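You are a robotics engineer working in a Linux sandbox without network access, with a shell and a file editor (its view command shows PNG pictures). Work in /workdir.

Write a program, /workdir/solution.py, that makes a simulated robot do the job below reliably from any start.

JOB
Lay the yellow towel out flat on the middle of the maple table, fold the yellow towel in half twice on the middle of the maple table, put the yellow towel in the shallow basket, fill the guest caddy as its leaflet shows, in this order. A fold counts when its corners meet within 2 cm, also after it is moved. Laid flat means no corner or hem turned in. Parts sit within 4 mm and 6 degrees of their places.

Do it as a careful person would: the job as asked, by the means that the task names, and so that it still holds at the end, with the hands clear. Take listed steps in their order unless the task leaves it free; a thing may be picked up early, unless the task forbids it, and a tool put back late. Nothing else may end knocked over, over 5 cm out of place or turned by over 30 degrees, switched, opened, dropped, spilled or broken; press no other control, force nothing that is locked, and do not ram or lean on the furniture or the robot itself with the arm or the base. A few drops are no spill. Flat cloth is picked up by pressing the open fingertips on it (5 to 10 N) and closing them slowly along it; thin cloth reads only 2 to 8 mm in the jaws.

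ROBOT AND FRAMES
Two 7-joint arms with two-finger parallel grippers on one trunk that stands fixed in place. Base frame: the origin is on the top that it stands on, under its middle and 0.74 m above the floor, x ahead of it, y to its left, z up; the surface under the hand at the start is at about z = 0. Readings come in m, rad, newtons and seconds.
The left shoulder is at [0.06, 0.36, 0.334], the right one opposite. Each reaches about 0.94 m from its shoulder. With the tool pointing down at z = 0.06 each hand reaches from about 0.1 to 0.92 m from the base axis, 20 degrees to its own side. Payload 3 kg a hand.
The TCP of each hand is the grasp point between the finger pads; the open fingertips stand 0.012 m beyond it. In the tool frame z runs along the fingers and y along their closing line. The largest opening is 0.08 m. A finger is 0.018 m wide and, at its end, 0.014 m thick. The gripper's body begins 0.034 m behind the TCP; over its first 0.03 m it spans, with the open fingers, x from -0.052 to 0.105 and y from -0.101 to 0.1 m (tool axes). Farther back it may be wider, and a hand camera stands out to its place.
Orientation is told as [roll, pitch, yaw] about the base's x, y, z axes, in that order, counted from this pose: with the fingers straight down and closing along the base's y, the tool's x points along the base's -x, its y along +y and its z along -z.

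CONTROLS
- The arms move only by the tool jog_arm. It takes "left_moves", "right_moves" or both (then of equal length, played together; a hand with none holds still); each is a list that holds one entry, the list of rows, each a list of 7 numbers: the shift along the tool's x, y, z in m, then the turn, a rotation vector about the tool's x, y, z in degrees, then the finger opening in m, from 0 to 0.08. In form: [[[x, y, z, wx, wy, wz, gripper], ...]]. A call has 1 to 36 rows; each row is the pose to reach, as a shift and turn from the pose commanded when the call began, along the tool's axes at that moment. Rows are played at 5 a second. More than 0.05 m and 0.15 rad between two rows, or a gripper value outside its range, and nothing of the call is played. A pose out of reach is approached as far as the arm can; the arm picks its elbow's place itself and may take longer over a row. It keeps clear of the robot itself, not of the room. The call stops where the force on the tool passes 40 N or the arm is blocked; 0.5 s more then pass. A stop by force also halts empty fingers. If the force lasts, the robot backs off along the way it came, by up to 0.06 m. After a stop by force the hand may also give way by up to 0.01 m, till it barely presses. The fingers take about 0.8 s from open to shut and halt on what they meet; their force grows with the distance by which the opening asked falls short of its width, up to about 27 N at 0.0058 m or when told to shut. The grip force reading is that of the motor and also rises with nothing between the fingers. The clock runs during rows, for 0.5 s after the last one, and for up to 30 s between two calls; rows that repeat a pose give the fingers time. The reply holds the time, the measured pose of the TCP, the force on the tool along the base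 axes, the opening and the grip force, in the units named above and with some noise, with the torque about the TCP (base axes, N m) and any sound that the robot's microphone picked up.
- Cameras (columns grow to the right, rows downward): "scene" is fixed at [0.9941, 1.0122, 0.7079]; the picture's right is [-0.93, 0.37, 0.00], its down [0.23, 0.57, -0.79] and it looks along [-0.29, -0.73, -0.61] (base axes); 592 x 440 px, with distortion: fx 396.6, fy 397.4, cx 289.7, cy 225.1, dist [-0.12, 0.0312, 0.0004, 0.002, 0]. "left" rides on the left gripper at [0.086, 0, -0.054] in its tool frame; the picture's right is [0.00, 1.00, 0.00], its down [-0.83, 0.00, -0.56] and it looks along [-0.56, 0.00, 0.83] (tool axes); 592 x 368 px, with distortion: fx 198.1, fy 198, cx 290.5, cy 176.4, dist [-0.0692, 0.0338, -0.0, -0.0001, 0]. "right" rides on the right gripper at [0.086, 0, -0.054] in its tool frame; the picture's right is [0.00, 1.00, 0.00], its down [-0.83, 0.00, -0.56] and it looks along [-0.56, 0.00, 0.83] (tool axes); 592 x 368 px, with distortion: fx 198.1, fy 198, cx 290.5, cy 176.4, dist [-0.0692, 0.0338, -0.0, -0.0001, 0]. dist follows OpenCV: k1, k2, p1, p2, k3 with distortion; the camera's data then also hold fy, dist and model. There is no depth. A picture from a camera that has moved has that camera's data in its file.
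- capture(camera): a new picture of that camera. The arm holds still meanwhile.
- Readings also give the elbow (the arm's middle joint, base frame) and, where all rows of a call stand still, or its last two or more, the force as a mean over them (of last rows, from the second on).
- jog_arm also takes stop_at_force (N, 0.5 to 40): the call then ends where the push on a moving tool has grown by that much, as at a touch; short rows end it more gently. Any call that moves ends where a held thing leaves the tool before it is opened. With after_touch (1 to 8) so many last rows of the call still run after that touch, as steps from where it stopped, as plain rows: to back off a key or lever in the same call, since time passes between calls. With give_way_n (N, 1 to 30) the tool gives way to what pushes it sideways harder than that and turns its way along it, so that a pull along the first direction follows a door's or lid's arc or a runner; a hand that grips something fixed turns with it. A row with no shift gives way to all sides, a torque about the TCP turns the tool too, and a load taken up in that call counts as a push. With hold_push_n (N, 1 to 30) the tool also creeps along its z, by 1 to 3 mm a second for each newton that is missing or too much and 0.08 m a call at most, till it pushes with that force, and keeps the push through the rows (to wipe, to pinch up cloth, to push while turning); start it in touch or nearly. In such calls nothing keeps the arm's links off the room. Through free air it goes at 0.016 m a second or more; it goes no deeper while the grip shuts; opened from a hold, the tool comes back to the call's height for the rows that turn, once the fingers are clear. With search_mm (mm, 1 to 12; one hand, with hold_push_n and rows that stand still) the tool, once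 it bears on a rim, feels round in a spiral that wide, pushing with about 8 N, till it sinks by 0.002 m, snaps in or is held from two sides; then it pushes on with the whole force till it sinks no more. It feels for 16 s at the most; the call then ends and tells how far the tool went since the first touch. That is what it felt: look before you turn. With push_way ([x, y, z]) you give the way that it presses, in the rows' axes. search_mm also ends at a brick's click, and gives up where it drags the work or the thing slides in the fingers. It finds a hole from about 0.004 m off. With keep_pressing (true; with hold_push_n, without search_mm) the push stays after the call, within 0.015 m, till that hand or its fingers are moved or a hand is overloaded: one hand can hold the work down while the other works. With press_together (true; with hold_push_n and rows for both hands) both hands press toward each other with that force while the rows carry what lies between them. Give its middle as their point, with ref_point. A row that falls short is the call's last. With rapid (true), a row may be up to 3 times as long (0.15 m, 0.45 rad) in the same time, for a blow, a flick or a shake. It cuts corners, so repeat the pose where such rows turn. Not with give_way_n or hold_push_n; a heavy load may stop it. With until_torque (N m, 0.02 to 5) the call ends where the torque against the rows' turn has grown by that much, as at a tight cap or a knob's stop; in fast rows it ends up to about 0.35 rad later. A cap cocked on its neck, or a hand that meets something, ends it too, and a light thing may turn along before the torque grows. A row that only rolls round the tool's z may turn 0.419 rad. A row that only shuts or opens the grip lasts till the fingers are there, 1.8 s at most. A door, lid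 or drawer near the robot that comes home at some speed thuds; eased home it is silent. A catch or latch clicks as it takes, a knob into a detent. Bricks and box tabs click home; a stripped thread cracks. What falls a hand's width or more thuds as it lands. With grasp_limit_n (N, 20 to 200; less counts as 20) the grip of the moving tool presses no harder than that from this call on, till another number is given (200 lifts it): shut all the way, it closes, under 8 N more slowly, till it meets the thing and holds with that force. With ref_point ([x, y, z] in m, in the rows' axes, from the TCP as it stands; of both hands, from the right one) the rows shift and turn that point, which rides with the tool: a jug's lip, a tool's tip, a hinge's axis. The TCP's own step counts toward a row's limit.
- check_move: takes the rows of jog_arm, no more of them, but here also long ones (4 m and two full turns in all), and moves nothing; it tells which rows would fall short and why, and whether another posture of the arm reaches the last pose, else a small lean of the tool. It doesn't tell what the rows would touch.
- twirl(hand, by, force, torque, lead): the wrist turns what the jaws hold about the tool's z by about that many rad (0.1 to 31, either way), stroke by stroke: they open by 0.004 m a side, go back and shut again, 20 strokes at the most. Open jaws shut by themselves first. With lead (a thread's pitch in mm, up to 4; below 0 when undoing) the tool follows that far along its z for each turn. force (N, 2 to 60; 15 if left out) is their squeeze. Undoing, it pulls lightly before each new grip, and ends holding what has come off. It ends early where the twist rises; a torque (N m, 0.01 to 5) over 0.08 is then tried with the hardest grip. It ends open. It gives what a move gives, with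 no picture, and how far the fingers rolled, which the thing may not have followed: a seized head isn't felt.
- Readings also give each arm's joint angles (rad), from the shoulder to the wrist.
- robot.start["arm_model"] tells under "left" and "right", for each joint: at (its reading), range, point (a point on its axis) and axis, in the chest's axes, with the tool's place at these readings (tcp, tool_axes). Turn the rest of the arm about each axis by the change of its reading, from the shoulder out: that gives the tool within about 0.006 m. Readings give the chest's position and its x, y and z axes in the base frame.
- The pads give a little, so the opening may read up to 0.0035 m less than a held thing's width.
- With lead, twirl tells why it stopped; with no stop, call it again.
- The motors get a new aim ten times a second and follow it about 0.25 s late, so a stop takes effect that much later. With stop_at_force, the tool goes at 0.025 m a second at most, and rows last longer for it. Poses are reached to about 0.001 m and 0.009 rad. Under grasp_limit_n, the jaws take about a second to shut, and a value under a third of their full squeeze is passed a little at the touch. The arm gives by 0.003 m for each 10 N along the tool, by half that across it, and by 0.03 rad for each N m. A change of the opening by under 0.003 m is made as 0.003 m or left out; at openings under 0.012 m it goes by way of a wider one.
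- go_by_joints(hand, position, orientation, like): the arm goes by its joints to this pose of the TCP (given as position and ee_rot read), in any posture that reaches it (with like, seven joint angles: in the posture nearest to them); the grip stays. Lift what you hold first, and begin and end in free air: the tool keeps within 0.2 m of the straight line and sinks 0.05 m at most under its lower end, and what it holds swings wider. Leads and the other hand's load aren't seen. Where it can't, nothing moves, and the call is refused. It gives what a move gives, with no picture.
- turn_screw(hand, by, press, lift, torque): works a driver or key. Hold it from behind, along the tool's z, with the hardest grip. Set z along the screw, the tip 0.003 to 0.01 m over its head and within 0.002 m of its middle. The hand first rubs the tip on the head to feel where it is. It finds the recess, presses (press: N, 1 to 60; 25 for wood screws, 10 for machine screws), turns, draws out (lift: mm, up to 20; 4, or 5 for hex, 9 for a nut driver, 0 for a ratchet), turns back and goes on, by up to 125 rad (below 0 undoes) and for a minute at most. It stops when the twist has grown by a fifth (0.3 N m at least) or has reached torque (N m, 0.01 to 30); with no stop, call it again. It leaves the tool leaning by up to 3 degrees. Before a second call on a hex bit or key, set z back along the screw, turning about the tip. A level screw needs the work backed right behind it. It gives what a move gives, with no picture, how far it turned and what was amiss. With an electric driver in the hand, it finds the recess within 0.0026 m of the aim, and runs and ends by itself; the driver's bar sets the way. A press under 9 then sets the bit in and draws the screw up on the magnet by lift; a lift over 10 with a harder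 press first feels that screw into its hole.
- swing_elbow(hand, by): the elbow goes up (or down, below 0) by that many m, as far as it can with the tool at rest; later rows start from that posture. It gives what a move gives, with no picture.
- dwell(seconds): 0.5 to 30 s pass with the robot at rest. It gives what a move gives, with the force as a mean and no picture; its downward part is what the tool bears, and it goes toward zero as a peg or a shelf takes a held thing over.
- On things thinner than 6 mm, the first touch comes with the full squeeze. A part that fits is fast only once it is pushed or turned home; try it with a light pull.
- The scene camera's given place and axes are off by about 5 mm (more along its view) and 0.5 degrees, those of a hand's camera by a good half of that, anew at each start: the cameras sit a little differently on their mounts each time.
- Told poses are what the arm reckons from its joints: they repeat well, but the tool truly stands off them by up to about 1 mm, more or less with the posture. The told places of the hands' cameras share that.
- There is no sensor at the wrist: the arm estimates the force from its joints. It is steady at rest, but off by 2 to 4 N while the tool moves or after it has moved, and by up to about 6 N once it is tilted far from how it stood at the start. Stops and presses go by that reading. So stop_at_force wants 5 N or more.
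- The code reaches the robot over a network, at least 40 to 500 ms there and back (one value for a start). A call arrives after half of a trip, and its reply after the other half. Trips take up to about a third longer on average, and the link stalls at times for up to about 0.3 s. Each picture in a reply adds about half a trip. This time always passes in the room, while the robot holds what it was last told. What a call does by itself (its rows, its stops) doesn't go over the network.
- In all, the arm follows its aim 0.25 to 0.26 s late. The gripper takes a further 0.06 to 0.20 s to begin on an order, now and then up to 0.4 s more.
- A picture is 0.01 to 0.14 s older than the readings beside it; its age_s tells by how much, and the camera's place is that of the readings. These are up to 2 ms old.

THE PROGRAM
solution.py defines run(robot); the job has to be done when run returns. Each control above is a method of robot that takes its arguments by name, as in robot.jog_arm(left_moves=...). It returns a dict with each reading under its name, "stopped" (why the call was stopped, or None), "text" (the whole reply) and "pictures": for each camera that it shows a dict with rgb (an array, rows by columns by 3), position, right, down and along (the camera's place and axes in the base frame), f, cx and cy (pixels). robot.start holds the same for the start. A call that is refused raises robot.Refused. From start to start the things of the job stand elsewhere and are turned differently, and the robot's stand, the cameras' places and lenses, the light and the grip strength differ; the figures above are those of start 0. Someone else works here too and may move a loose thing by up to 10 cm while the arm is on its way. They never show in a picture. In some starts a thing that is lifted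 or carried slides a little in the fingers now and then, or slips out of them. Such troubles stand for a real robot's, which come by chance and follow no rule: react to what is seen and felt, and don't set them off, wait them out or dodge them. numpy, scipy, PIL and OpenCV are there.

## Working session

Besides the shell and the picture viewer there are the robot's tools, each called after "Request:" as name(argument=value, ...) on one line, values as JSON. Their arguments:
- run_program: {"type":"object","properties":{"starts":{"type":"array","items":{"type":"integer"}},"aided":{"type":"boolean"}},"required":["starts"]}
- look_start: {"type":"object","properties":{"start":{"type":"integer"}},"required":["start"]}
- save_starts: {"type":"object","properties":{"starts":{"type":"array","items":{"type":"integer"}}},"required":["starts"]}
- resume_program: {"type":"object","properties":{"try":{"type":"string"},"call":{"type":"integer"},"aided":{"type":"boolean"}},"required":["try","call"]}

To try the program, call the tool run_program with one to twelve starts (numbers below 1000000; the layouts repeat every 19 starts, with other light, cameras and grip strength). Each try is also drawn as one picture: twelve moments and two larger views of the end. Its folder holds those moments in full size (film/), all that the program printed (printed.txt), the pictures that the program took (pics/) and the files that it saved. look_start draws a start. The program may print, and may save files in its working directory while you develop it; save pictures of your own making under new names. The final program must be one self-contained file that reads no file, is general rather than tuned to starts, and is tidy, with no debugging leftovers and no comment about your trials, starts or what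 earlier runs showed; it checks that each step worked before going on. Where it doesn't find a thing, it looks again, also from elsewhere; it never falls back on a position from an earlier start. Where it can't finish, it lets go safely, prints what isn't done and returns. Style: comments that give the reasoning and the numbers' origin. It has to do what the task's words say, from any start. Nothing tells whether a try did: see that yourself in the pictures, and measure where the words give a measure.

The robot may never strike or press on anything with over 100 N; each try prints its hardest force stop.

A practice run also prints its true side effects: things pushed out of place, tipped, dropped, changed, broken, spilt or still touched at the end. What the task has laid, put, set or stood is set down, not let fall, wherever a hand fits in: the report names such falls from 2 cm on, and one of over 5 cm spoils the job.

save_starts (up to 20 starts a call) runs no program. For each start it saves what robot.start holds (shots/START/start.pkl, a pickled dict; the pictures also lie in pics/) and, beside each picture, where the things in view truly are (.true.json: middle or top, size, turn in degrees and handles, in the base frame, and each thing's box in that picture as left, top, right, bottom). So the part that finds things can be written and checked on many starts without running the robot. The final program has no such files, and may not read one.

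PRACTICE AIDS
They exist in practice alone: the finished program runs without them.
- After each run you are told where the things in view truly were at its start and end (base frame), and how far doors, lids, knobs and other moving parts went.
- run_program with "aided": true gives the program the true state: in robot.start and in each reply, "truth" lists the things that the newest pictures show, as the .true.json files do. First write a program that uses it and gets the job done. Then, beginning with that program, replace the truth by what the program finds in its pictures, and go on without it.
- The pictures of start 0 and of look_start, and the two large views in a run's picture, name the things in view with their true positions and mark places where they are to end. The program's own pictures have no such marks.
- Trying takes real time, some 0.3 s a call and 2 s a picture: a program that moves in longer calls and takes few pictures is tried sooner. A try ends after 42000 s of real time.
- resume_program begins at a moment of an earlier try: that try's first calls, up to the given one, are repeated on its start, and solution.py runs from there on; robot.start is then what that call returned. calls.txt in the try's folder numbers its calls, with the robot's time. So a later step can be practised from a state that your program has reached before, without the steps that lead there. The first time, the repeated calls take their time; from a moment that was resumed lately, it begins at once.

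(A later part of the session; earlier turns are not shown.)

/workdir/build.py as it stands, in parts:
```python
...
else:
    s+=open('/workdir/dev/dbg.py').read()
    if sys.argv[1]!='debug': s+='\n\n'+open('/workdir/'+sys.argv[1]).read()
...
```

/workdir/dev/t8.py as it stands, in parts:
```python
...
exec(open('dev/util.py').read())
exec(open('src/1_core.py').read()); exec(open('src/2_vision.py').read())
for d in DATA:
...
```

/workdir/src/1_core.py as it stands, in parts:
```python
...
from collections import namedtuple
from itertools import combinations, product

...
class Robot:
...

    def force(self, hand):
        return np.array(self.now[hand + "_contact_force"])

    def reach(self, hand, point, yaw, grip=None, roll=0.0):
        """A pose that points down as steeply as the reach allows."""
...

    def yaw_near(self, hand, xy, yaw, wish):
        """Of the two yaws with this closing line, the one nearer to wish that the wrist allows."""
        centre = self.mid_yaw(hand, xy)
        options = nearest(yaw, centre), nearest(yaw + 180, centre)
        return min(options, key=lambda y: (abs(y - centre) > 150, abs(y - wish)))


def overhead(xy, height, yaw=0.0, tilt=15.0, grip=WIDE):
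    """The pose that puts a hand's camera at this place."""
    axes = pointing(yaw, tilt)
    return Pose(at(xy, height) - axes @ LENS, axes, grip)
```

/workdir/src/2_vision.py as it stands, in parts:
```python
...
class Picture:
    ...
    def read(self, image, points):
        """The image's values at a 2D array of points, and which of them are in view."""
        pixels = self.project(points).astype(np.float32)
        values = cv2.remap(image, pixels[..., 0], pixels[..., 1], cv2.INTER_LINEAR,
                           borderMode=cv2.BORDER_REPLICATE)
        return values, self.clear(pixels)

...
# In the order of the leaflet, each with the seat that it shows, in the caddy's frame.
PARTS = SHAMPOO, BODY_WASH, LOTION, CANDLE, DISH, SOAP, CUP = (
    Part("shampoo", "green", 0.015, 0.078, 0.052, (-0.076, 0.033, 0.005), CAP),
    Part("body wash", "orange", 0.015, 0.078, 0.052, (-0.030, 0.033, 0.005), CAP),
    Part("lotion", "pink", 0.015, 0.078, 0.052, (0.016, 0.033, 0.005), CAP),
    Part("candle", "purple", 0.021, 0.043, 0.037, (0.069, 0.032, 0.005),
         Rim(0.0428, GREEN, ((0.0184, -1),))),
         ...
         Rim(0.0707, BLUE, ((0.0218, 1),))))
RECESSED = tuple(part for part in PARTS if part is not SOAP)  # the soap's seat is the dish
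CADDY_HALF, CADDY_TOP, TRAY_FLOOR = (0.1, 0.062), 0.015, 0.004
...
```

```bash
cd /workdir; python3 - <<'E'
s=open('src/1_core.py').read()
s=s.replace("from itertools import combinations, product","from itertools import product")
s=s.replace('''    def force(self, hand):
        return np.array(self.now[hand + "_contact_force"])

''','')
i=s.index("    def yaw_near"); j=s.index("\ndef overhead")
s=s[:i]+s[j:]
open('src/1_core.py','w').write(s)
open('dev/dbg.py','a').write('Robot.force=lambda self,hand: np.array(self.now[hand+"_contact_force"])\n')
s=open('src/2_vision.py').read()
s=s.replace("PARTS = SHAMPOO, BODY_WASH, LOTION, CANDLE, DISH, SOAP, CUP = (","PARTS = (").replace("RECESSED = tuple(","CANDLE, DISH, SOAP = PARTS[3:6]\nRECESSED = tuple(")
open('src/2_vision.py','w').write(s)
E
python3 build.py final; python3 build.py debug; tail -c 700 src/1_core.py
```

```text
unused set() set()
1543 lines
1615 lines
    self.go(hand, *(Pose(None, self.axes(hand) @ about("z", roll * k)) for k in (0.4, 0.8)))
        self.move({hand: [goal] for hand, goal in goals.items()})

    def mid_yaw(self, hand, xy):
        """The middle of the wrist's range of 328 degrees: 45 inwards of the arm's bearing."""
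        return bearing(xy[:2] - self.arm[hand].shoulder[:2]) + (45 if hand == RIGHT else -45)

    def yaws(self, hand, xy):
        return 10 * (round(self.mid_yaw(hand, xy) / 10) + np.arange(-14, 15))


def overhead(xy, height, yaw=0.0, tilt=15.0, grip=WIDE):
    """The pose that puts a hand's camera at this place."""
    axes = pointing(yaw, tilt)
    return Pose(at(xy, height) - axes @ LENS, axes, grip)
```

Request:
run_program(starts=[399,400,401,402,403,404,405,406,408,412,414,415], aided=true)

```text
start 399: the program ran to its end; ended at 992 s after 574 calls; force stops 0; side effects: none; picture: runs/058_start399/film.png
truly, at the start (base frame, m): yellow towel middle [0.537, 0.179, 0.022], its own corners [[0.521, 0.118, 0.003], [0.447, 0.237, 0.004], [0.51, 0.242, 0.041], [0.593, 0.085, 0.003]], 29% lying open; middle of the maple table top [0.46, 0.18, 0.0], turned 90.0 degrees; towel basket top [0.507, 0.483, 0.008], turned 110.0 degrees; bamboo guest caddy middle [0.648, -0.106, 0.008], turned -94.0 degrees; mini shampoo middle [0.406, -0.099, 0.043], turned 91.0 degrees; mini lotion middle [0.408, -0.255, 0.043], turned 91.0 degrees; mini body wash middle [0.406, -0.149, 0.043], turned 91.0 degrees; votive candle middle [0.407, -0.202, 0.025], turned 91.0 degrees; round guest dish middle [0.476, -0.112, 0.015], turned 91.0 degrees; guest cup middle [0.478, -0.242, 0.039], turned 91.0 degrees; round guest soap middle [0.479, -0.179, 0.015], turned 91.0 degrees; gray toiletry tray middle [0.444, -0.177, 0.007], turned 91.0 degrees; guest caddy leaflet middle [0.193, -0.07, 0.133], turned 99.0 degrees; shallow basket middle [0.507, 0.483, 0.023], turned 110.0 degrees; red t-shirt middle [0.347, -0.461, 0.036], its own corners (two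 of the hem, then the upper outer ends) [[0.426, -0.457, 0.005], [0.354, -0.465, 0.005], [0.298, -0.363, 0.005], [0.402, -0.538, 0.005]], the middle of its top edge [0.263, -0.438, 0.009], 20% lying open; small wash tub middle [0.35, -0.452, 0.023], turned 90.0 degrees
truly, at the end (base frame, m): yellow towel middle [0.505, 0.476, 0.021], its own corners [[0.406, 0.519, 0.016], [0.395, 0.503, 0.011], [0.391, 0.511, 0.025], [0.402, 0.519, 0.022]], 27% lying open; middle of the maple table top [0.46, 0.18, 0.0], turned 90.0 degrees; towel basket top [0.506, 0.481, 0.008], turned 110.0 degrees; bamboo guest caddy middle [0.645, -0.106, 0.008], turned -93.0 degrees; mini shampoo middle [0.683, -0.031, 0.044], turned 75.0 degrees; mini lotion middle [0.678, -0.123, 0.044], turned 91.0 degrees; mini body wash middle [0.681, -0.077, 0.044], turned 84.0 degrees; votive candle middle [0.673, -0.175, 0.026], turned 61.0 degrees; round guest dish middle [0.621, -0.057, 0.016], turned 62.0 degrees; guest cup middle [0.616, -0.14, 0.04], turned 91.0 degrees; round guest soap middle [0.623, -0.057, 0.03], turned 108.0 degrees; red t-shirt middle [0.347, -0.461, 0.036], its own corners (two of the hem, then the upper outer ends) [[0.426, -0.457, 0.005], [0.354, -0.465, 0.005], [0.298, -0.363, 0.005], [0.402, -0.538, 0.005]], the middle of its top edge [0.263, -0.438, 0.009], 20% lying open; shallow basket middle [0.506, 0.481, 0.023], turned 110.0 degrees; small wash tub middle [0.35, -0.452, 0.023], turned 90.0 degrees; small towel tub middle [0.31, 0.796, 0.023], turned 100.0 degrees
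Trouble: the towel's corners do not meet.
Trouble: the towel's corners do not meet.
Trouble: the towel's corners do not meet.
Trouble: the left hand cannot reach [0.56 0.04 0.57].
Trouble: the shampoo did not go down into its seat.
Trouble: stopped in row 4 (right hand): the held thing left the tool; the commanded pose is now the measured one.
Trouble: stopped in row 4 (right hand): the held thing left the tool; the commanded pose is now the measured one.
Trouble: the soap did not go down into its seat.
Done: the towel lies folded in the basket and the caddy is filled.

start 400: the program ran to its end; ended at 1989 s after 1037 calls; force stops 0; side effects: none; picture: runs/058_start400/film.png
truly, at the start (base frame, m): yellow towel middle [0.537, 0.279, 0.022], its own corners [[0.521, 0.218, 0.003], [0.447, 0.337, 0.004], [0.51, 0.342, 0.041], [0.593, 0.185, 0.003]], 29% lying open; middle of the maple table top [0.46, 0.28, 0.0], turned 90.0 degrees; towel basket top [0.512, 0.521, 0.008], turned 81.0 degrees; bamboo guest caddy middle [0.651, 0.011, 0.008], turned 82.0 degrees; mini shampoo middle [0.433, -0.015, 0.043], turned 78.0 degrees; mini lotion middle [0.401, -0.168, 0.043], turned 78.0 degrees; mini body wash middle [0.423, -0.064, 0.043], turned 78.0 degrees; votive candle middle [0.412, -0.116, 0.025], turned 78.0 degrees; round guest dish middle [0.498, -0.043, 0.015], turned 78.0 degrees; guest cup middle [0.472, -0.17, 0.039], turned 78.0 degrees; round guest soap middle [0.487, -0.109, 0.015], turned 78.0 degrees; shallow basket middle [0.512, 0.521, 0.023], turned 81.0 degrees; gray toiletry tray middle [0.453, -0.099, 0.007], turned 78.0 degrees; red t-shirt middle [0.347, -0.361, 0.036], its own corners (two of the hem,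 then the upper outer ends) [[0.426, -0.357, 0.005], [0.354, -0.365, 0.005], [0.298, -0.263, 0.005], [0.402, -0.438, 0.005]], the middle of its top edge [0.263, -0.338, 0.009], 20% lying open
truly, at the end (base frame, m): yellow towel middle [0.496, 0.521, 0.021], its own corners [[0.408, 0.605, 0.025], [0.421, 0.605, 0.019], [0.428, 0.601, 0.014], [0.412, 0.593, 0.011]], 27% lying open; middle of the maple table top [0.46, 0.28, 0.0], turned 90.0 degrees; towel basket top [0.503, 0.52, 0.008], turned 83.0 degrees; bamboo guest caddy middle [0.649, 0.007, 0.008], turned 83.0 degrees; mini shampoo middle [0.607, -0.064, 0.044], turned 79.0 degrees; mini lotion middle [0.619, 0.027, 0.044], turned 78.0 degrees; mini body wash middle [0.613, -0.018, 0.044], turned 79.0 degrees; votive candle middle [0.627, 0.08, 0.026], turned 129.0 degrees; round guest dish middle [0.669, -0.044, 0.016], turned 108.0 degrees; guest cup middle [0.682, 0.038, 0.04], turned 78.0 degrees; round guest soap middle [0.67, -0.044, 0.03], turned 39.0 degrees; shallow basket middle [0.503, 0.52, 0.023], turned 83.0 degrees; red t-shirt middle [0.347, -0.361, 0.036], its own corners (two of the hem, then the upper outer ends) [[0.426, -0.357, 0.005], [0.354, -0.365, 0.005], [0.298, -0.263, 0.005], [0.402, -0.438, 0.005]], the middle of its top edge [0.263, -0.338, 0.009], 20% lying open; small wash tub middle [0.35, -0.352, 0.023], turned 90.0 degrees
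Trouble: the towel's corners do not meet.
Trouble: the towel's corners do not meet.
Trouble: the towel's corners do not meet.
Trouble: the left hand cannot reach [0.55 0.09 0.57].
Trouble: the left hand cannot reach [0.55 0.09 0.57].
Trouble: the left hand cannot reach [0.55 0.09 0.57].
Trouble: the left hand cannot reach [0.55 0.09 0.57].
Trouble: the left hand cannot reach [0.55 0.09 0.57].
Trouble: the left hand cannot reach [0.55 0.09 0.57].
Trouble: the left hand cannot reach [0.55 0.09 0.57].
Trouble: the left hand cannot reach [0.55 0.09 0.57].
Trouble: the left hand cannot reach [0.55 0.09 0.57].
Trouble: the left hand cannot reach [0.55 0.09 0.57].
Trouble: the left hand cannot reach [0.55 0.09 0.57].
Trouble: a pinch came up empty.
Trouble: the left hand cannot reach [0.55 0.09 0.57].
Trouble: the towel slid out of the fingers.
Trouble: the left hand cannot reach [0.55 0.09 0.57].
Trouble: a pinch came up empty.
Trouble: stopped in row 3 (right hand): the held thing left the tool; the commanded pose is now the measured one.
Trouble: stopped in row 3 (right hand): the held thing left the tool; the commanded pose is now the measured one.
Trouble: stopped in row 3 (right hand): the held thing left the tool; the commanded pose is now the measured one.
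Trouble: stopped in row 3 (right hand): the held thing left the tool; the commanded pose is now the measured one.
Trouble: stopped in row 3 (right hand): the held thing left the tool; the commanded pose is now the measured one.
Trouble: the left hand cannot reach [0.55 0.09 0.57].
Trouble: the left hand cannot reach [0.55 0.09 0.57].
Trouble: the left hand cannot reach [0.55 0.09 0.57].
Trouble: the left hand cannot reach [0.55 0.09 0.57].
Trouble: the left hand cannot reach [0.55 0.09 0.57].
Trouble: the left hand cannot reach [0.55 0.09 0.57].
Trouble: the left hand cannot reach [0.55 0.09 0.57].
Trouble: the towel would not lie flat.
Trouble: the left hand cannot reach [0.55 0.09 0.57].
Trouble: the left hand cannot reach [0.55 0.09 0.57].
Trouble: the left hand cannot reach [0.55 0.09 0.57].
Trouble: a pinch came up empty.
Done: the towel lies folded in the basket and the caddy is filled.

start 401: the program ran to its end; ended at 2282 s after 1158 calls; force stops 0; side effects: none; picture: runs/058_start401/film.png
truly, at the start (base frame, m): yellow towel middle [0.537, 0.279, 0.022], its own corners [[0.521, 0.218, 0.003], [0.447, 0.337, 0.004], [0.51, 0.342, 0.041], [0.593, 0.185, 0.003]], 29% lying open; middle of the maple table top [0.46, 0.28, 0.0], turned 90.0 degrees; towel basket top [0.494, 0.623, 0.008], turned 108.0 degrees; bamboo guest caddy middle [0.632, -0.13, 0.008], turned -99.0 degrees; mini shampoo middle [0.415, 0.006, 0.043], turned 90.0 degrees; mini lotion middle [0.415, -0.15, 0.043], turned 90.0 degrees; mini body wash middle [0.415, -0.044, 0.043], turned 90.0 degrees; votive candle middle [0.415, -0.097, 0.025], turned 90.0 degrees; round guest dish middle [0.485, -0.008, 0.015], turned 90.0 degrees; guest cup middle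 [0.485, -0.138, 0.039], turned 90.0 degrees; round guest soap middle [0.487, -0.075, 0.015], turned 90.0 degrees; gray toiletry tray middle [0.452, -0.072, 0.007], turned 90.0 degrees; shallow basket middle [0.494, 0.623, 0.023], turned 108.0 degrees
truly, at the end (base frame, m): yellow towel middle [0.502, 0.606, 0.024], its own corners [[0.377, 0.653, 0.024], [0.371, 0.654, 0.011], [0.396, 0.658, 0.011], [0.555, 0.486, 0.017]], 33% lying open; middle of the maple table top [0.46, 0.28, 0.0], turned 90.0 degrees; towel basket top [0.497, 0.619, 0.008], turned 105.0 degrees; bamboo guest caddy middle [0.632, -0.13, 0.008], turned -99.0 degrees; mini shampoo middle [0.415, 0.006, 0.043], turned 90.0 degrees; mini lotion middle [0.415, -0.15, 0.043], turned 90.0 degrees; mini body wash middle [0.415, -0.044, 0.043], turned 90.0 degrees; votive candle middle [0.415, -0.097, 0.025], turned 90.0 degrees; round guest dish middle [0.485, -0.008, 0.015], turned 90.0 degrees; guest cup middle [0.485, -0.138, 0.039], turned 90.0 degrees; round guest soap middle [0.487, -0.075, 0.015], turned 90.0 degrees; shallow basket middle [0.497, 0.619, 0.023], turned 105.0 degrees; red t-shirt middle [0.347, -0.361, 0.036], its own corners (two of the hem, then the upper outer ends) [[0.426, -0.357, 0.005], [0.354, -0.365, 0.005], [0.298, -0.263, 0.005], [0.402, -0.438, 0.005]], the middle of its top edge [0.263, -0.338, 0.009], 20% lying open; small wash tub middle [0.35, -0.352, 0.023], turned 90.0 degrees
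Trouble: a pinch came up empty.
Trouble: a pinch came up empty.
Trouble: the towel's corners do not meet.
Trouble: the towel's corners do not meet.
Trouble: the towel's corners do not meet.
Trouble: the towel's corners do not meet.
Trouble: the left hand cannot reach [0.55 0.1  0.57].
Trouble: the left hand cannot reach [0.55 0.1  0.57].
Trouble: the left hand cannot reach [0.55 0.1  0.57].
Trouble: the left hand cannot reach [0.55 0.1  0.57].
Trouble: the left hand cannot reach [0.55 0.1  0.57].
Trouble: the left hand cannot reach [0.55 0.1  0.57].
Trouble: the left hand cannot reach [0.55 0.1  0.57].
Trouble: a pinch came up empty.
Trouble: a pinch came up empty.
Trouble: the towel's corners do not meet.
Trouble: the towel's corners do not meet.
Trouble: the towel's corners do not meet.
Trouble: the left hand cannot reach [0.55 0.1  0.57].
Trouble: the left hand cannot reach [0.55 0.1  0.57].
Trouble: the left hand cannot reach [0.55 0.1  0.57].
Trouble: the left hand cannot reach [0.55 0.1  0.57].
Trouble: the left hand cannot reach [0.55 0.1  0.57].
Trouble: the left hand cannot reach [0.55 0.1  0.57].
Trouble: the left hand cannot reach [0.55 0.1  0.57].
Trouble: the left hand cannot reach [0.55 0.1  0.57].
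Trouble: a pinch came up empty.
Trouble: a pinch came up empty.
Trouble: a pinch came up empty.
Trouble: the left hand cannot reach [0.55 0.1  0.57].
Trouble: the left hand cannot reach [0.55 0.1  0.57].
Trouble: the left hand cannot reach [0.55 0.1  0.57].
Trouble: the left hand cannot reach [0.55 0.1  0.57].
Trouble: the left hand cannot reach [0.55 0.1  0.57].
Trouble: the left hand cannot reach [0.55 0.1  0.57].
Trouble: the left hand cannot reach [0.55 0.1  0.57].
Trouble: the left hand cannot reach [0.55 0.1  0.57].
Trouble: a pinch came up empty.
Trouble: the left hand cannot reach [0.55 0.1  0.57].
Trouble: the left hand cannot reach [0.55 0.1  0.57].
Trouble: the left hand cannot reach [0.55 0.1  0.57].
Trouble: the towel would not lie flat.
Trouble: a pinch came up empty.
Trouble: the towel's corners do not meet.
Trouble: the towel's corners do not meet.
Trouble: the towel's corners do not meet.
Giving up, as the towel's corners do not meet.  Not done: put it in the basket; fill the guest caddy.

start 402: the program ran to its end; ended at 635 s after 337 calls; force stops 0; side effects: none; picture: runs/058_start402/film.png
truly, at the start (base frame, m): yellow towel middle [0.537, 0.179, 0.022], its own corners [[0.521, 0.118, 0.003], [0.447, 0.237, 0.004], [0.51, 0.242, 0.041], [0.593, 0.085, 0.003]], 29% lying open; middle of the maple table top [0.46, 0.18, 0.0], turned 90.0 degrees; towel basket top [0.534, 0.545, 0.008], turned 103.0 degrees; bamboo guest caddy middle [0.636, -0.131, 0.008], turned -83.0 degrees; mini shampoo middle [0.419, -0.094, 0.043], turned 93.0 degrees; mini lotion middle [0.427, -0.25, 0.043], turned 93.0 degrees; mini body wash middle [0.422, -0.144, 0.043], turned 93.0 degrees; votive candle middle [0.425, -0.197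, 0.025], turned 93.0 degrees; round guest dish middle [0.49, -0.105, 0.015], turned 93.0 degrees; guest cup middle [0.497, -0.235, 0.039], turned 93.0 degrees; round guest soap middle [0.495, -0.172, 0.015], turned 93.0 degrees; gray toiletry tray middle [0.46, -0.17, 0.007], turned 93.0 degrees; shallow basket middle [0.534, 0.545, 0.023], turned 103.0 degrees
truly, at the end (base frame, m): yellow towel middle [0.506, 0.528, 0.02], its own corners [[0.405, 0.572, 0.011], [0.407, 0.585, 0.013], [0.404, 0.587, 0.018], [0.402, 0.586, 0.028]], 27% lying open; middle of the maple table top [0.46, 0.18, 0.0], turned 90.0 degrees; towel basket top [0.521, 0.537, 0.008], turned 101.0 degrees; bamboo guest caddy middle [0.635, -0.134, 0.008], turned -82.0 degrees; mini shampoo middle [0.658, -0.053, 0.044], turned 94.0 degrees; mini lotion middle [0.67, -0.145, 0.044], turned 93.0 degrees; mini body wash middle [0.664, -0.099, 0.044], turned 93.0 degrees; votive candle middle [0.677, -0.197, 0.026], turned 24.0 degrees; round guest dish middle [0.603, -0.089, 0.016], turned 73.0 degrees; guest cup middle [0.613, -0.173, 0.04], turned 92.0 degrees; round guest soap middle [0.603, -0.09, 0.03], turned 123.0 degrees; red t-shirt middle [0.347, -0.461, 0.036], its own corners (two of the hem, then the upper outer ends) [[0.426, -0.457, 0.005], [0.354, -0.465, 0.005], [0.298, -0.363, 0.005], [0.402, -0.538, 0.005]], the middle of its top edge [0.263, -0.438, 0.009], 20% lying open; shallow basket middle [0.521, 0.537, 0.023], turned 101.0 degrees; small wash tub middle [0.35, -0.452, 0.023], turned 90.0 degrees; small towel tub middle [0.35, 0.814, 0.023], turned 90.0 degrees
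Done: the towel lies folded in the basket and the caddy is filled.

start 403: the program ran to its end; ended at 1442 s after 751 calls; force stops 0; side effects: none; picture: runs/058_start403/film.png
truly, at the start (base frame, m): yellow towel middle [0.537, 0.229, 0.022], its own corners [[0.521, 0.168, 0.003], [0.447, 0.287, 0.004], [0.51, 0.292, 0.041], [0.593, 0.135, 0.003]], 29% lying open; middle of the maple table top [0.46, 0.23, 0.0], turned 90.0 degrees; towel basket top [0.522, 0.573, 0.008], turned 80.0 degrees; bamboo guest caddy middle [0.633, -0.095, 0.008], turned 95.0 degrees; mini shampoo middle [0.404, -0.067, 0.043], turned 96.0 degrees; mini lotion middle [0.421, -0.222, 0.043], turned 96.0 degrees; mini body wash middle [0.41, -0.117, 0.043], turned 96.0 degrees; votive candle middle [0.415, -0.169, 0.025], turned 96.0 degrees; round guest dish middle [0.475, -0.073, 0.015], turned 96.0 degrees; guest cup middle [0.49, -0.202, 0.039], turned 96.0 degrees; round guest soap middle [0.485, -0.14, 0.015], turned 96.0 degrees; gray toiletry tray middle [0.45, -0.14, 0.007], turned 96.0 degrees; guest caddy leaflet middle [0.217, -0.022, 0.133], turned 92.0 degrees; red t-shirt middle [0.347, -0.411, 0.036], its own corners (two of the hem, then the upper outer ends) [[0.426, -0.407, 0.005], [0.354, -0.415, 0.005], [0.298, -0.313, 0.005], [0.402, -0.488, 0.005]], the middle of its top edge [0.263, -0.388, 0.009], 20% lying open; small wash tub middle [0.35, -0.402, 0.023], turned 90.0 degrees
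truly, at the end (base frame, m): yellow towel middle [0.513, 0.571, 0.021], its own corners [[0.441, 0.665, 0.027], [0.457, 0.665, 0.02], [0.464, 0.655, 0.013], [0.439, 0.655, 0.015]], 27% lying open; middle of the maple table top [0.46, 0.23, 0.0], turned 90.0 degrees; towel basket top [0.515, 0.572, 0.008], turned 78.0 degrees; bamboo guest caddy middle [0.635, -0.096, 0.008], turned 96.0 degrees; mini shampoo middle [0.609, -0.175, 0.044], turned 96.0 degrees; mini lotion middle [0.601, -0.083, 0.044], turned 97.0 degrees; mini body wash middle [0.606, -0.129, 0.044], turned 97.0 degrees; votive candle middle [0.596, -0.031, 0.026], turned 97.0 degrees; round guest dish middle [0.666, -0.141, 0.016], turned -14.0 degrees; guest cup middle [0.659, -0.058, 0.04], turned 96.0 degrees; round guest soap middle [0.669, -0.141, 0.03], turned -49.0 degrees; red t-shirt middle [0.347, -0.411, 0.036], its own corners (two of the hem, then the upper outer ends) [[0.426, -0.407, 0.005], [0.354, -0.415, 0.005], [0.298, -0.313, 0.005], [0.402, -0.488, 0.005]], the middle of its top edge [0.263, -0.388, 0.009], 20% lying open; shallow basket middle [0.515, 0.572, 0.023], turned 78.0 degrees; small wash tub middle [0.35, -0.402, 0.023], turned 90.0 degrees
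Trouble: stopped in row 3 (right hand): the held thing left the tool; the commanded pose is now the measured one.
Trouble: stopped in row 3 (right hand): the held thing left the tool; the commanded pose is now the measured one.
Trouble: stopped in row 3 (right hand): the held thing left the tool; the commanded pose is now the measured one.
Trouble: a pinch came up empty.
Trouble: a pinch came up empty.
Trouble: the left hand cannot reach [0.56 0.05 0.57].
Trouble: the left hand cannot reach [0.56 0.05 0.57].
Trouble: the left hand cannot reach [0.56 0.05 0.57].
Trouble: the left hand cannot reach [0.56 0.05 0.57].
Trouble: the left hand cannot reach [0.56 0.05 0.57].
Trouble: the left hand cannot reach [0.56 0.05 0.57].
Trouble: the left hand cannot reach [0.56 0.05 0.57].
Trouble: the left hand cannot reach [0.56 0.05 0.57].
Trouble: the left hand cannot reach [0.56 0.05 0.57].
Trouble: the left hand cannot reach [0.56 0.05 0.57].
Trouble: the left hand cannot reach [0.56 0.05 0.57].
Trouble: a pinch came up empty.
Trouble: a pinch came up empty.
Trouble: a pinch came up empty.
Trouble: the left hand cannot reach [0.56 0.05 0.57].
Trouble: the left hand cannot reach [0.56 0.05 0.57].
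Trouble: the left hand cannot reach [0.56 0.05 0.57].
Trouble: the lotion did not go down into its seat.
Trouble: stopped in row 4 (right hand): the held thing left the tool; the commanded pose is now the measured one.
Done: the towel lies folded in the basket and the caddy is filled.

start 404: the program ran to its end; ended at 1485 s after 659 calls; force stops 0; side effects: none; picture: runs/058_start404/film.png
truly, at the start (base frame, m): yellow towel middle [0.537, 0.329, 0.022], its own corners [[0.521, 0.268, 0.003], [0.447, 0.387, 0.004], [0.51, 0.392, 0.041], [0.593, 0.235, 0.003]], 29% lying open; middle of the maple table top [0.46, 0.33, 0.0], turned 90.0 degrees; towel basket top [0.484, 0.58, 0.008], turned 95.0 degrees; bamboo guest caddy middle [0.635, 0.047, 0.008], turned -103.0 degrees; mini shampoo middle [0.402, 0.048, 0.043], turned 95.0 degrees; mini lotion middle [0.414, -0.107, 0.043], turned 95.0 degrees; mini body wash middle [0.406, -0.002, 0.043], turned 95.0 degrees; votive candle middle [0.41, -0.055, 0.025], turned 95.0 degrees; round guest dish middle [0.473, 0.04, 0.015], turned 95.0 degrees; guest cup middle [0.483, -0.09, 0.039], turned 95.0 degrees; round guest soap middle [0.48, -0.027, 0.015], turned 95.0 degrees; gray toiletry tray middle [0.445, -0.027, 0.007], turned 95.0 degrees; shallow basket middle [0.484, 0.58, 0.023], turned 95.0 degrees; guest caddy leaflet middle [0.198, 0.057, 0.133], turned 85.0 degrees
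truly, at the end (base frame, m): yellow towel middle [0.487, 0.579, 0.021], its own corners [[0.402, 0.647, 0.018], [0.387, 0.646, 0.023], [0.389, 0.636, 0.012], [0.399, 0.645, 0.013]], 27% lying open; middle of the maple table top [0.46, 0.33, 0.0], turned 90.0 degrees; towel basket top [0.488, 0.579, 0.008], turned 95.0 degrees; bamboo guest caddy middle [0.629, 0.046, 0.008], turned -103.0 degrees; mini shampoo middle [0.678, 0.113, 0.044], turned 105.0 degrees; mini lotion middle [0.658, 0.023, 0.044], turned 94.0 degrees; mini body wash middle [0.667, 0.069, 0.044], turned 91.0 degrees; votive candle middle [0.645, -0.028, 0.026], turned 95.0 degrees; round guest dish middle [0.615, 0.099, 0.016], turned -6.0 degrees; guest cup middle [0.594, 0.017, 0.04], turned 95.0 degrees; round guest soap middle [0.615, 0.098, 0.03], turned 114.0 degrees; shallow basket middle [0.488, 0.579, 0.023], turned 95.0 degrees; red t-shirt middle [0.347, -0.311, 0.036], its own corners (two of the hem, then the upper outer ends) [[0.426, -0.307, 0.005], [0.354, -0.315, 0.005], [0.298, -0.213, 0.005], [0.402, -0.388, 0.005]], the middle of its top edge [0.263, -0.288, 0.009], 20% lying open; small wash tub middle [0.35, -0.302, 0.023], turned 90.0 degrees
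Trouble: a pinch came up empty.
Trouble: the towel slid out of the fingers.
Trouble: a pinch came up empty.
Trouble: stopped in row 3 (left hand): the held thing left the tool; the commanded pose is now the measured one.
Trouble: stopped in row 4 (left hand): the held thing left the tool; the commanded pose is now the measured one.
Trouble: the shampoo did not go down into its seat.
Trouble: stopped in row 4 (left hand): the held thing left the tool; the commanded pose is now the measured one.
Done: the towel lies folded in the basket and the caddy is filled.

start 405: the program ran to its end; ended at 625 s after 337 calls; force stops 0; side effects: none; picture: runs/058_start405/film.png
truly, at the start (base frame, m): yellow towel middle [0.537, 0.079, 0.022], its own corners [[0.521, 0.018, 0.003], [0.447, 0.137, 0.004], [0.51, 0.142, 0.041], [0.593, -0.015, 0.003]], 29% lying open; middle of the maple table top [0.46, 0.08, 0.0], turned 90.0 degrees; towel basket top [0.529, 0.389, 0.008], turned 107.0 degrees; bamboo guest caddy middle [0.64, -0.317, 0.008], turned -95.0 degrees; mini shampoo middle [0.408, -0.192, 0.043], turned 90.0 degrees; mini lotion middle [0.408, -0.348, 0.043], turned 90.0 degrees; mini body wash middle [0.408, -0.242, 0.043], turned 90.0 degrees; votive candle middle [0.408, -0.295, 0.025], turned 90.0 degrees; round guest dish middle [0.478, -0.206, 0.015], turned 90.0 degrees; guest cup middle [0.478, -0.336, 0.039], turned 90.0 degrees; round guest soap middle [0.48, -0.273, 0.015], turned 90.0 degrees; gray toiletry tray middle [0.445, -0.27, 0.007], turned 90.0 degrees; guest caddy leaflet middle [0.247, -0.148, 0.133], turned 87.0 degrees; shallow basket middle [0.529, 0.389, 0.023], turned 107.0 degrees; red t-shirt middle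 [0.347, -0.561, 0.036], its own corners (two of the hem, then the upper outer ends) [[0.426, -0.557, 0.005], [0.354, -0.565, 0.005], [0.298, -0.463, 0.005], [0.402, -0.638, 0.005]], the middle of its top edge [0.263, -0.538, 0.009], 20% lying open; small wash tub middle [0.35, -0.552, 0.023], turned 90.0 degrees
truly, at the end (base frame, m): yellow towel middle [0.524, 0.39, 0.021], its own corners [[0.414, 0.418, 0.012], [0.431, 0.435, 0.015], [0.422, 0.431, 0.022], [0.411, 0.416, 0.024]], 27% lying open; middle of the maple table top [0.46, 0.08, 0.0], turned 90.0 degrees; towel basket top [0.527, 0.385, 0.008], turned 109.0 degrees; bamboo guest caddy middle [0.638, -0.318, 0.008], turned -95.0 degrees; mini shampoo middle [0.678, -0.244, 0.044], turned 90.0 degrees; mini lotion middle [0.671, -0.336, 0.044], turned 89.0 degrees; mini body wash middle [0.675, -0.29, 0.044], turned 90.0 degrees; votive candle middle [0.665, -0.389, 0.026], turned 20.0 degrees; round guest dish middle [0.617, -0.267, 0.016], turned 100.0 degrees; guest cup middle [0.608, -0.351, 0.04], turned 90.0 degrees; round guest soap middle [0.617, -0.267, 0.03], turned 110.0 degrees; red t-shirt middle [0.347, -0.561, 0.036], its own corners (two of the hem, then the upper outer ends) [[0.426, -0.557, 0.005], [0.354, -0.565, 0.005], [0.298, -0.463, 0.005], [0.402, -0.638, 0.005]], the middle of its top edge [0.263, -0.538, 0.009], 20% lying open; small wash tub middle [0.35, -0.552, 0.023], turned 90.0 degrees; shallow basket middle [0.527, 0.385, 0.023], turned 109.0 degrees; small towel tub middle [0.281, 0.68, 0.023], turned 91.0 degrees; gray toiletry tray middle [0.445, -0.27, 0.007], turned 90.0 degrees
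Done: the towel lies folded in the basket and the caddy is filled.

start 406: the program ran to its end; ended at 2436 s after 1147 calls; force stops 0; side effects: none; picture: runs/058_start406/film.png
truly, at the start (base frame, m): yellow towel middle [0.537, 0.179, 0.022], its own corners [[0.521, 0.118, 0.003], [0.447, 0.237, 0.004], [0.51, 0.242, 0.041], [0.593, 0.085, 0.003]], 29% lying open; middle of the maple table top [0.46, 0.18, 0.0], turned 90.0 degrees; towel basket top [0.478, 0.44, 0.008], turned 95.0 degrees; bamboo guest caddy middle [0.606, -0.073, 0.008], turned 88.0 degrees; mini shampoo middle [0.408, -0.092, 0.043], turned 90.0 degrees; mini lotion middle [0.408, -0.248, 0.043], turned 90.0 degrees; mini body wash middle [0.408, -0.142, 0.043], turned 90.0 degrees; votive candle middle [0.408, -0.195, 0.025], turned 90.0 degrees; round guest dish middle [0.478, -0.106, 0.015], turned 90.0 degrees; guest cup middle [0.478, -0.236, 0.039], turned 90.0 degrees; round guest soap middle [0.48, -0.173, 0.015], turned 90.0 degrees; shallow basket middle [0.478, 0.44, 0.023], turned 95.0 degrees; gray toiletry tray middle [0.445, -0.17, 0.007], turned 90.0 degrees; guest caddy leaflet middle [0.207, -0.089, 0.133], turned 90.0 degrees
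truly, at the end (base frame, m): yellow towel middle [0.464, 0.43, 0.021], its own corners [[0.384, 0.504, 0.016], [0.39, 0.497, 0.011], [0.371, 0.506, 0.025], [0.386, 0.51, 0.021]], 27% lying open; middle of the maple table top [0.46, 0.18, 0.0], turned 90.0 degrees; towel basket top [0.471, 0.436, 0.008], turned 93.0 degrees; bamboo guest caddy middle [0.6, -0.078, 0.008], turned 89.0 degrees; mini shampoo middle [0.566, -0.152, 0.044], turned 87.0 degrees; mini lotion middle [0.568, -0.06, 0.044], turned 90.0 degrees; mini body wash middle [0.567, -0.106, 0.044], turned 91.0 degrees; votive candle middle [0.57, -0.008, 0.026], turned 90.0 degrees; round guest dish middle [0.626, -0.126, 0.016], turned -39.0 degrees; guest cup middle [0.629, -0.043, 0.04], turned 90.0 degrees; round guest soap middle [0.626, -0.126, 0.03], turned 50.0 degrees; red t-shirt middle [0.347, -0.461, 0.036], its own corners (two of the hem, then the upper outer ends) [[0.426, -0.457, 0.005], [0.354, -0.465, 0.005], [0.298, -0.363, 0.005], [0.402, -0.538, 0.005]], the middle of its top edge [0.263, -0.438, 0.009], 20% lying open; shallow basket middle [0.471, 0.436, 0.023], turned 93.0 degrees; small wash tub middle [0.35, -0.452, 0.023], turned 90.0 degrees; small towel tub middle [0.377, 0.74, 0.023], turned 80.0 degrees
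ouble: the left hand cannot reach [0.55 0.07 0.57].
Trouble: the left hand cannot reach [0.55 0.07 0.57].
Trouble: a pinch came up empty.
Trouble: a pinch came up empty.
Trouble: a pinch came up empty.
Trouble: the towel's corners do not meet.
Trouble: the towel's corners do not meet.
Trouble: the towel's corners do not meet.
Trouble: the left hand cannot reach [0.55 0.07 0.57].
Trouble: the left hand cannot reach [0.55 0.07 0.57].
Trouble: the left hand cannot reach [0.55 0.07 0.57].
Trouble: the left hand cannot reach [0.55 0.07 0.57].
Trouble: the left hand cannot reach [0.55 0.07 0.57].
Trouble: the left hand cannot reach [0.55 0.07 0.57].
Trouble: the left hand cannot reach [0.55 0.07 0.57].
Trouble: the left hand cannot reach [0.55 0.07 0.57].
Trouble: the left hand cannot reach [0.55 0.07 0.57].
Trouble: the left hand cannot reach [0.55 0.07 0.57].
Trouble: the left hand cannot reach [0.55 0.07 0.57].
Trouble: the left hand cannot reach [0.55 0.07 0.57].
Trouble: the left hand cannot reach [0.55 0.07 0.57].
Trouble: the left hand cannot reach [0.55 0.07 0.57].
Trouble: the left hand cannot reach [0.55 0.07 0.57].
Trouble: the left hand cannot reach [0.55 0.07 0.57].
Trouble: the left hand cannot reach [0.55 0.07 0.57].
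Trouble: the left hand cannot reach [0.55 0.07 0.57].
Trouble: the left hand cannot reach [0.55 0.07 0.57].
Trouble: the left hand cannot reach [0.55 0.07 0.57].
Trouble: a pinch came up empty.
Trouble: the left hand cannot reach [0.55 0.07 0.57].
Trouble: the left hand cannot reach [0.55 0.07 0.57].
Trouble: the left hand cannot reach [0.55 0.07 0.57].
Trouble: the towel would not lie flat.
Trouble: the left hand cannot reach [0.55 0.07 0.57].
Trouble: the left hand cannot reach [0.55 0.07 0.57].
Trouble: the left hand cannot reach [0.55 0.07 0.57].
Trouble: the left hand cannot reach [0.55 0.07 0.57].
Trouble: the left hand cannot reach [0.55 0.07 0.57].
Trouble: the left hand cannot reach [0.55 0.07 0.57].
Trouble: the left hand cannot reach [0.55 0.07 0.57].
Trouble: the left hand cannot reach [0.55 0.07 0.57].
Trouble: the left hand cannot reach [0.55 0.07 0.57].
Trouble: the left hand cannot reach [0.55 0.07 0.57].
Trouble: the left hand cannot reach [0.55 0.07 0.57].
Trouble: a pinch came up empty.
Trouble: the shampoo did not go down into its seat.
Trouble: stopped in row 4 (right hand): the held thing left the tool; the commanded pose is now the measured one.
Done: the towel lies folded in the basket and the caddy is filled.

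start 408: the program ran to its end; ended at 1592 s after 771 calls; force stops 0; side effects: none; picture: runs/058_start408/film.png
truly, at the start (base frame, m): yellow towel middle [0.537, 0.329, 0.022], its own corners [[0.521, 0.268, 0.003], [0.447, 0.387, 0.004], [0.51, 0.392, 0.041], [0.593, 0.235, 0.003]], 29% lying open; middle of the maple table top [0.46, 0.33, 0.0], turned 90.0 degrees; towel basket top [0.531, 0.569, 0.008], turned 88.0 degrees; bamboo guest caddy middle [0.631, -0.008, 0.008], turned 100.0 degrees; mini shampoo middle [0.405, 0.054, 0.043], turned 95.0 degrees; mini lotion middle [0.418, -0.101, 0.043], turned 95.0 degrees; mini body wash middle [0.409, 0.005, 0.043], turned 95.0 degrees; votive candle middle [0.414, -0.048, 0.025], turned 95.0 degrees; round guest dish middle [0.476, 0.047, 0.015], turned 95.0 degrees; guest cup middle [0.487, -0.083, 0.039], turned 95.0 degrees; round guest soap middle [0.484, -0.02, 0.015], turned 95.0 degrees; gray toiletry tray middle [0.448, -0.02, 0.007], turned 95.0 degrees; shallow basket middle [0.531, 0.569, 0.023], turned 88.0 degrees; guest caddy leaflet middle [0.21, 0.07, 0.133], turned 98.0 degrees
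truly, at the end (base frame, m): yellow towel middle [0.52, 0.571, 0.021], its own corners [[0.435, 0.64, 0.017], [0.427, 0.638, 0.022], [0.424, 0.626, 0.011], [0.437, 0.638, 0.011]], 26% lying open; middle of the maple table top [0.46, 0.33, 0.0], turned 90.0 degrees; towel basket top [0.522, 0.566, 0.008], turned 88.0 degrees; bamboo guest caddy middle [0.632, -0.013, 0.008], turned 101.0 degrees; mini shampoo middle [0.613, -0.093, 0.044], turned 96.0 degrees; mini lotion middle [0.597, -0.002, 0.044], turned 90.0 degrees; mini body wash middle [0.605, -0.047, 0.044], turned 95.0 degrees; votive candle middle [0.588, 0.05, 0.026], turned 95.0 degrees; round guest dish middle [0.667, -0.055, 0.016], turned -44.0 degrees; guest cup middle [0.653, 0.028, 0.04], turned 95.0 degrees; round guest soap middle [0.668, -0.055, 0.03], turned -55.0 degrees; shallow basket middle [0.522, 0.566, 0.023], turned 88.0 degrees; red t-shirt middle [0.347, -0.311, 0.036], its own corners (two of the hem, then the upper outer ends) [[0.426, -0.307, 0.005], [0.354, -0.315, 0.005], [0.298, -0.213, 0.005], [0.402, -0.388, 0.005]], the middle of its top edge [0.263, -0.288, 0.009], 20% lying open; small wash tub middle [0.35, -0.302, 0.023], turned 90.0 degrees
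Trouble: stopped in row 3 (left hand): the held thing left the tool; the commanded pose is now the measured one.
Trouble: stopped in row 4 (left hand): the held thing left the tool; the commanded pose is now the measured one.
Trouble: stopped in row 3 (left hand): the held thing left the tool; the commanded pose is now the measured one.
Trouble: stopped in row 3 (left hand): the held thing left the tool; the commanded pose is now the measured one.
Trouble: stopped in row 3 (left hand): the held thing left the tool; the commanded pose is now the measured one.
Trouble: stopped in row 3 (left hand): the held thing left the tool; the commanded pose is now the measured one.
Trouble: the towel's corners do not meet.
Trouble: the towel's corners do not meet.
Trouble: the towel's corners do not meet.
Trouble: the towel does not hang from the hand.
Trouble: the soap did not go down into its seat.
Done: the towel lies folded in the basket and the caddy is filled.

start 412: the program ran to its end; ended at 717 s after 370 calls; force stops 0; side effects: none; picture: runs/058_start412/film.png
truly, at the start (base frame, m): yellow towel middle [0.537, 0.179, 0.022], its own corners [[0.521, 0.118, 0.003], [0.447, 0.237, 0.004], [0.51, 0.242, 0.041], [0.593, 0.085, 0.003]], 29% lying open; middle of the maple table top [0.46, 0.18, 0.0], turned 90.0 degrees; towel basket top [0.546, 0.413, 0.008], turned 87.0 degrees; bamboo guest caddy middle [0.634, -0.148, 0.008], turned 111.0 degrees; mini shampoo middle [0.408, -0.092, 0.043], turned 90.0 degrees; mini lotion middle [0.408, -0.248, 0.043], turned 90.0 degrees; mini body wash middle [0.408, -0.142, 0.043], turned 90.0 degrees; votive candle middle [0.408, -0.195, 0.025], turned 90.0 degrees; round guest dish middle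 [0.478, -0.106, 0.015], turned 90.0 degrees; guest cup middle [0.478, -0.236, 0.039], turned 90.0 degrees; round guest soap middle [0.48, -0.173, 0.015], turned 90.0 degrees; shallow basket middle [0.546, 0.413, 0.023], turned 87.0 degrees; gray toiletry tray middle [0.445, -0.17, 0.007], turned 90.0 degrees
truly, at the end (base frame, m): yellow towel middle [0.543, 0.425, 0.02], its own corners [[0.443, 0.478, 0.013], [0.456, 0.491, 0.012], [0.457, 0.494, 0.017], [0.445, 0.494, 0.027]], 27% lying open; middle of the maple table top [0.46, 0.18, 0.0], turned 90.0 degrees; towel basket top [0.546, 0.417, 0.008], turned 87.0 degrees; bamboo guest caddy middle [0.631, -0.149, 0.008], turned 111.0 degrees; mini shampoo middle [0.628, -0.231, 0.044], turned 92.0 degrees; mini lotion middle [0.595, -0.145, 0.044], turned 95.0 degrees; mini body wash middle [0.612, -0.188, 0.044], turned 91.0 degrees; votive candle middle [0.576, -0.096, 0.026], turned 90.0 degrees; round guest dish middle [0.673, -0.184, 0.016], turned -15.0 degrees; guest cup middle [0.644, -0.104, 0.04], turned 89.0 degrees; round guest soap middle [0.673, -0.184, 0.03], turned 70.0 degrees; red t-shirt middle [0.347, -0.461, 0.036], its own corners (two of the hem, then the upper outer ends) [[0.426, -0.457, 0.005], [0.354, -0.465, 0.005], [0.298, -0.363, 0.005], [0.402, -0.538, 0.005]], the middle of its top edge [0.263, -0.438, 0.009], 20% lying open; small wash tub middle [0.35, -0.452, 0.023], turned 90.0 degrees; shallow basket middle [0.546, 0.417, 0.023], turned 87.0 degrees; small towel tub middle [0.482, 0.763, 0.023], turned 104.0 degrees
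Trouble: stopped in row 4 (right hand): the held thing left the tool; the commanded pose is now the measured one.
Trouble: stopped in row 4 (right hand): the held thing left the tool; the commanded pose is now the measured one.
Done: the towel lies folded in the basket and the caddy is filled.

start 414: the program ran to its end; ended at 439 s after 267 calls; force stops 0; side effects: none; picture: runs/058_start414/film.png
truly, at the start (base frame, m): yellow towel middle [0.537, -0.121, 0.022], its own corners [[0.521, -0.182, 0.003], [0.447, -0.063, 0.004], [0.51, -0.058, 0.041], [0.593, -0.215, 0.003]], 29% lying open; middle of the maple table top [0.46, -0.12, 0.0], turned 90.0 degrees; towel basket top [0.512, 0.164, 0.008], turned 80.0 degrees; bamboo guest caddy middle [0.65, -0.441, 0.008], turned 85.0 degrees; mini shampoo middle [0.408, -0.402, 0.043], turned 99.0 degrees; mini lotion middle [0.431, -0.556, 0.043], turned 99.0 degrees; mini body wash middle [0.415, -0.451, 0.043], turned 99.0 degrees; votive candle middle [0.423, -0.504, 0.025], turned 99.0 degrees; round guest dish middle [0.479, -0.405, 0.015], turned 99.0 degrees; guest cup middle [0.499, -0.534, 0.039], turned 99.0 degrees; round guest soap middle [0.491, -0.471, 0.015], turned 99.0 degrees; gray toiletry tray middle [0.456, -0.473, 0.007], turned 99.0 degrees; guest caddy leaflet middle [0.235, -0.405, 0.133], turned 89.0 degrees; shallow basket middle [0.512, 0.164, 0.023], turned 80.0 degrees; red t-shirt middle [0.347, -0.761, 0.036], its own corners (two of the hem, then the upper outer ends) [[0.426, -0.757, 0.005], [0.354, -0.765, 0.005], [0.298, -0.663, 0.005], [0.402, -0.838, 0.005]], the middle of its top edge [0.263, -0.738, 0.009], 20% lying open; small wash tub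 middle [0.35, -0.752, 0.023], turned 90.0 degrees
truly, at the end (base frame, m): yellow towel middle [0.482, 0.162, 0.02], its own corners [[0.393, 0.101, 0.014], [0.391, 0.11, 0.011], [0.38, 0.105, 0.028], [0.383, 0.101, 0.021]], 27% lying open; middle of the maple table top [0.46, -0.12, 0.0], turned 90.0 degrees; towel basket top [0.499, 0.166, 0.008], turned 81.0 degrees; bamboo guest caddy middle [0.65, -0.441, 0.008], turned 85.0 degrees; mini shampoo middle [0.408, -0.402, 0.043], turned 99.0 degrees; mini lotion middle [0.431, -0.556, 0.043], turned 99.0 degrees; mini body wash middle [0.415, -0.451, 0.043], turned 99.0 degrees; votive candle middle [0.423, -0.504, 0.025], turned 99.0 degrees; round guest dish middle [0.479, -0.405, 0.015], turned 99.0 degrees; guest cup middle [0.499, -0.534, 0.039], turned 99.0 degrees; round guest soap middle [0.491, -0.471, 0.015], turned 99.0 degrees; guest caddy leaflet middle [0.235, -0.405, 0.133], turned 89.0 degrees; gray toiletry tray middle [0.456, -0.473, 0.007], turned 99.0 degrees; small towel tub middle [0.327, 0.529, 0.023], turned 91.0 degrees; red t-shirt middle [0.347, -0.761, 0.036], its own corners (two of the hem, then the upper outer ends) [[0.426, -0.757, 0.005], [0.354, -0.765, 0.005], [0.298, -0.663, 0.005], [0.402, -0.838, 0.005]], the middle of its top edge [0.263, -0.738, 0.009], 20% lying open; small wash tub middle [0.35, -0.752, 0.023], turned 90.0 degrees
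Trouble: the right hand cannot reach [ 0.36 -0.36  0.14].
Trouble: the right hand cannot reach [ 0.36 -0.36  0.14].
Trouble: the right hand cannot reach [ 0.36 -0.36  0.14].
Trouble: the right hand cannot reach [ 0.36 -0.36  0.14].
Trouble: the right hand cannot reach [ 0.36 -0.36  0.14].
Trouble: the right hand cannot reach [ 0.36 -0.36  0.14].
Giving up, as the right hand cannot reach [ 0.36 -0.36  0.14].  Not done: fill the guest caddy.

start 415: the program ran to its end; ended at 583 s after 369 calls; force stops 0; side effects: none; picture: runs/058_start415/film.png
truly, at the start (base frame, m): yellow towel middle [0.537, 0.279, 0.022], its own corners [[0.521, 0.218, 0.003], [0.447, 0.337, 0.004], [0.51, 0.342, 0.041], [0.593, 0.185, 0.003]], 29% lying open; middle of the maple table top [0.46, 0.28, 0.0], turned 90.0 degrees; towel basket top [0.525, 0.553, 0.008], turned 65.0 degrees; bamboo guest caddy middle [0.637, -0.123, 0.008], turned -179.0 degrees; mini shampoo middle [0.408, 0.008, 0.043], turned 90.0 degrees; mini lotion middle [0.408, -0.148, 0.043], turned 90.0 degrees; mini body wash middle [0.408, -0.042, 0.043], turned 90.0 degrees; votive candle middle [0.408, -0.095, 0.025], turned 90.0 degrees; round guest dish middle [0.478, -0.006, 0.015], turned 90.0 degrees; guest cup middle [0.478, -0.136, 0.039], turned 90.0 degrees; round guest soap middle [0.48, -0.073, 0.015], turned 90.0 degrees; gray toiletry tray middle [0.445, -0.07, 0.007], turned 90.0 degrees; shallow basket middle [0.525, 0.553, 0.023], turned 65.0 degrees; guest caddy leaflet middle [0.205, 0.037, 0.133], turned 93.0 degrees; red t-shirt middle [0.347, -0.361, 0.036], its own corners (two of the hem, then the upper outer ends) [[0.426, -0.357, 0.005], [0.354, -0.365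, 0.005], [0.298, -0.263, 0.005], [0.402, -0.438, 0.005]], the middle of its top edge [0.263, -0.338, 0.009], 20% lying open; small wash tub middle [0.35, -0.352, 0.023], turned 90.0 degrees
truly, at the end (base frame, m): yellow towel middle [0.501, 0.561, 0.02], its own corners [[0.444, 0.654, 0.011], [0.444, 0.665, 0.016], [0.452, 0.667, 0.019], [0.451, 0.668, 0.025]], 27% lying open; middle of the maple table top [0.46, 0.28, 0.0], turned 90.0 degrees; towel basket top [0.518, 0.556, 0.008], turned 67.0 degrees; bamboo guest caddy middle [0.632, -0.125, 0.008], turned -179.0 degrees; mini shampoo middle [0.709, -0.156, 0.044], turned 91.0 degrees; mini lotion middle [0.617, -0.158, 0.044], turned 70.0 degrees; mini body wash middle [0.662, -0.157, 0.044], turned 101.0 degrees; votive candle middle [0.563, -0.158, 0.026], turned 91.0 degrees; round guest dish middle [0.679, -0.098, 0.016], turned 55.0 degrees; guest cup middle [0.595, -0.098, 0.04], turned 90.0 degrees; round guest soap middle [0.679, -0.098, 0.03], turned 90.0 degrees; shallow basket middle [0.518, 0.556, 0.023], turned 67.0 degrees; red t-shirt middle [0.347, -0.361, 0.036], its own corners (two of the hem, then the upper outer ends) [[0.426, -0.357, 0.005], [0.354, -0.365, 0.005], [0.298, -0.263, 0.005], [0.402, -0.438, 0.005]], the middle of its top edge [0.263, -0.338, 0.009], 20% lying open; small wash tub middle [0.35, -0.352, 0.023], turned 90.0 degrees
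Trouble: a finger landed on the basket.
Trouble: the dish did not go down into its seat.
Done: the towel lies folded in the basket and the caddy is filled.
```

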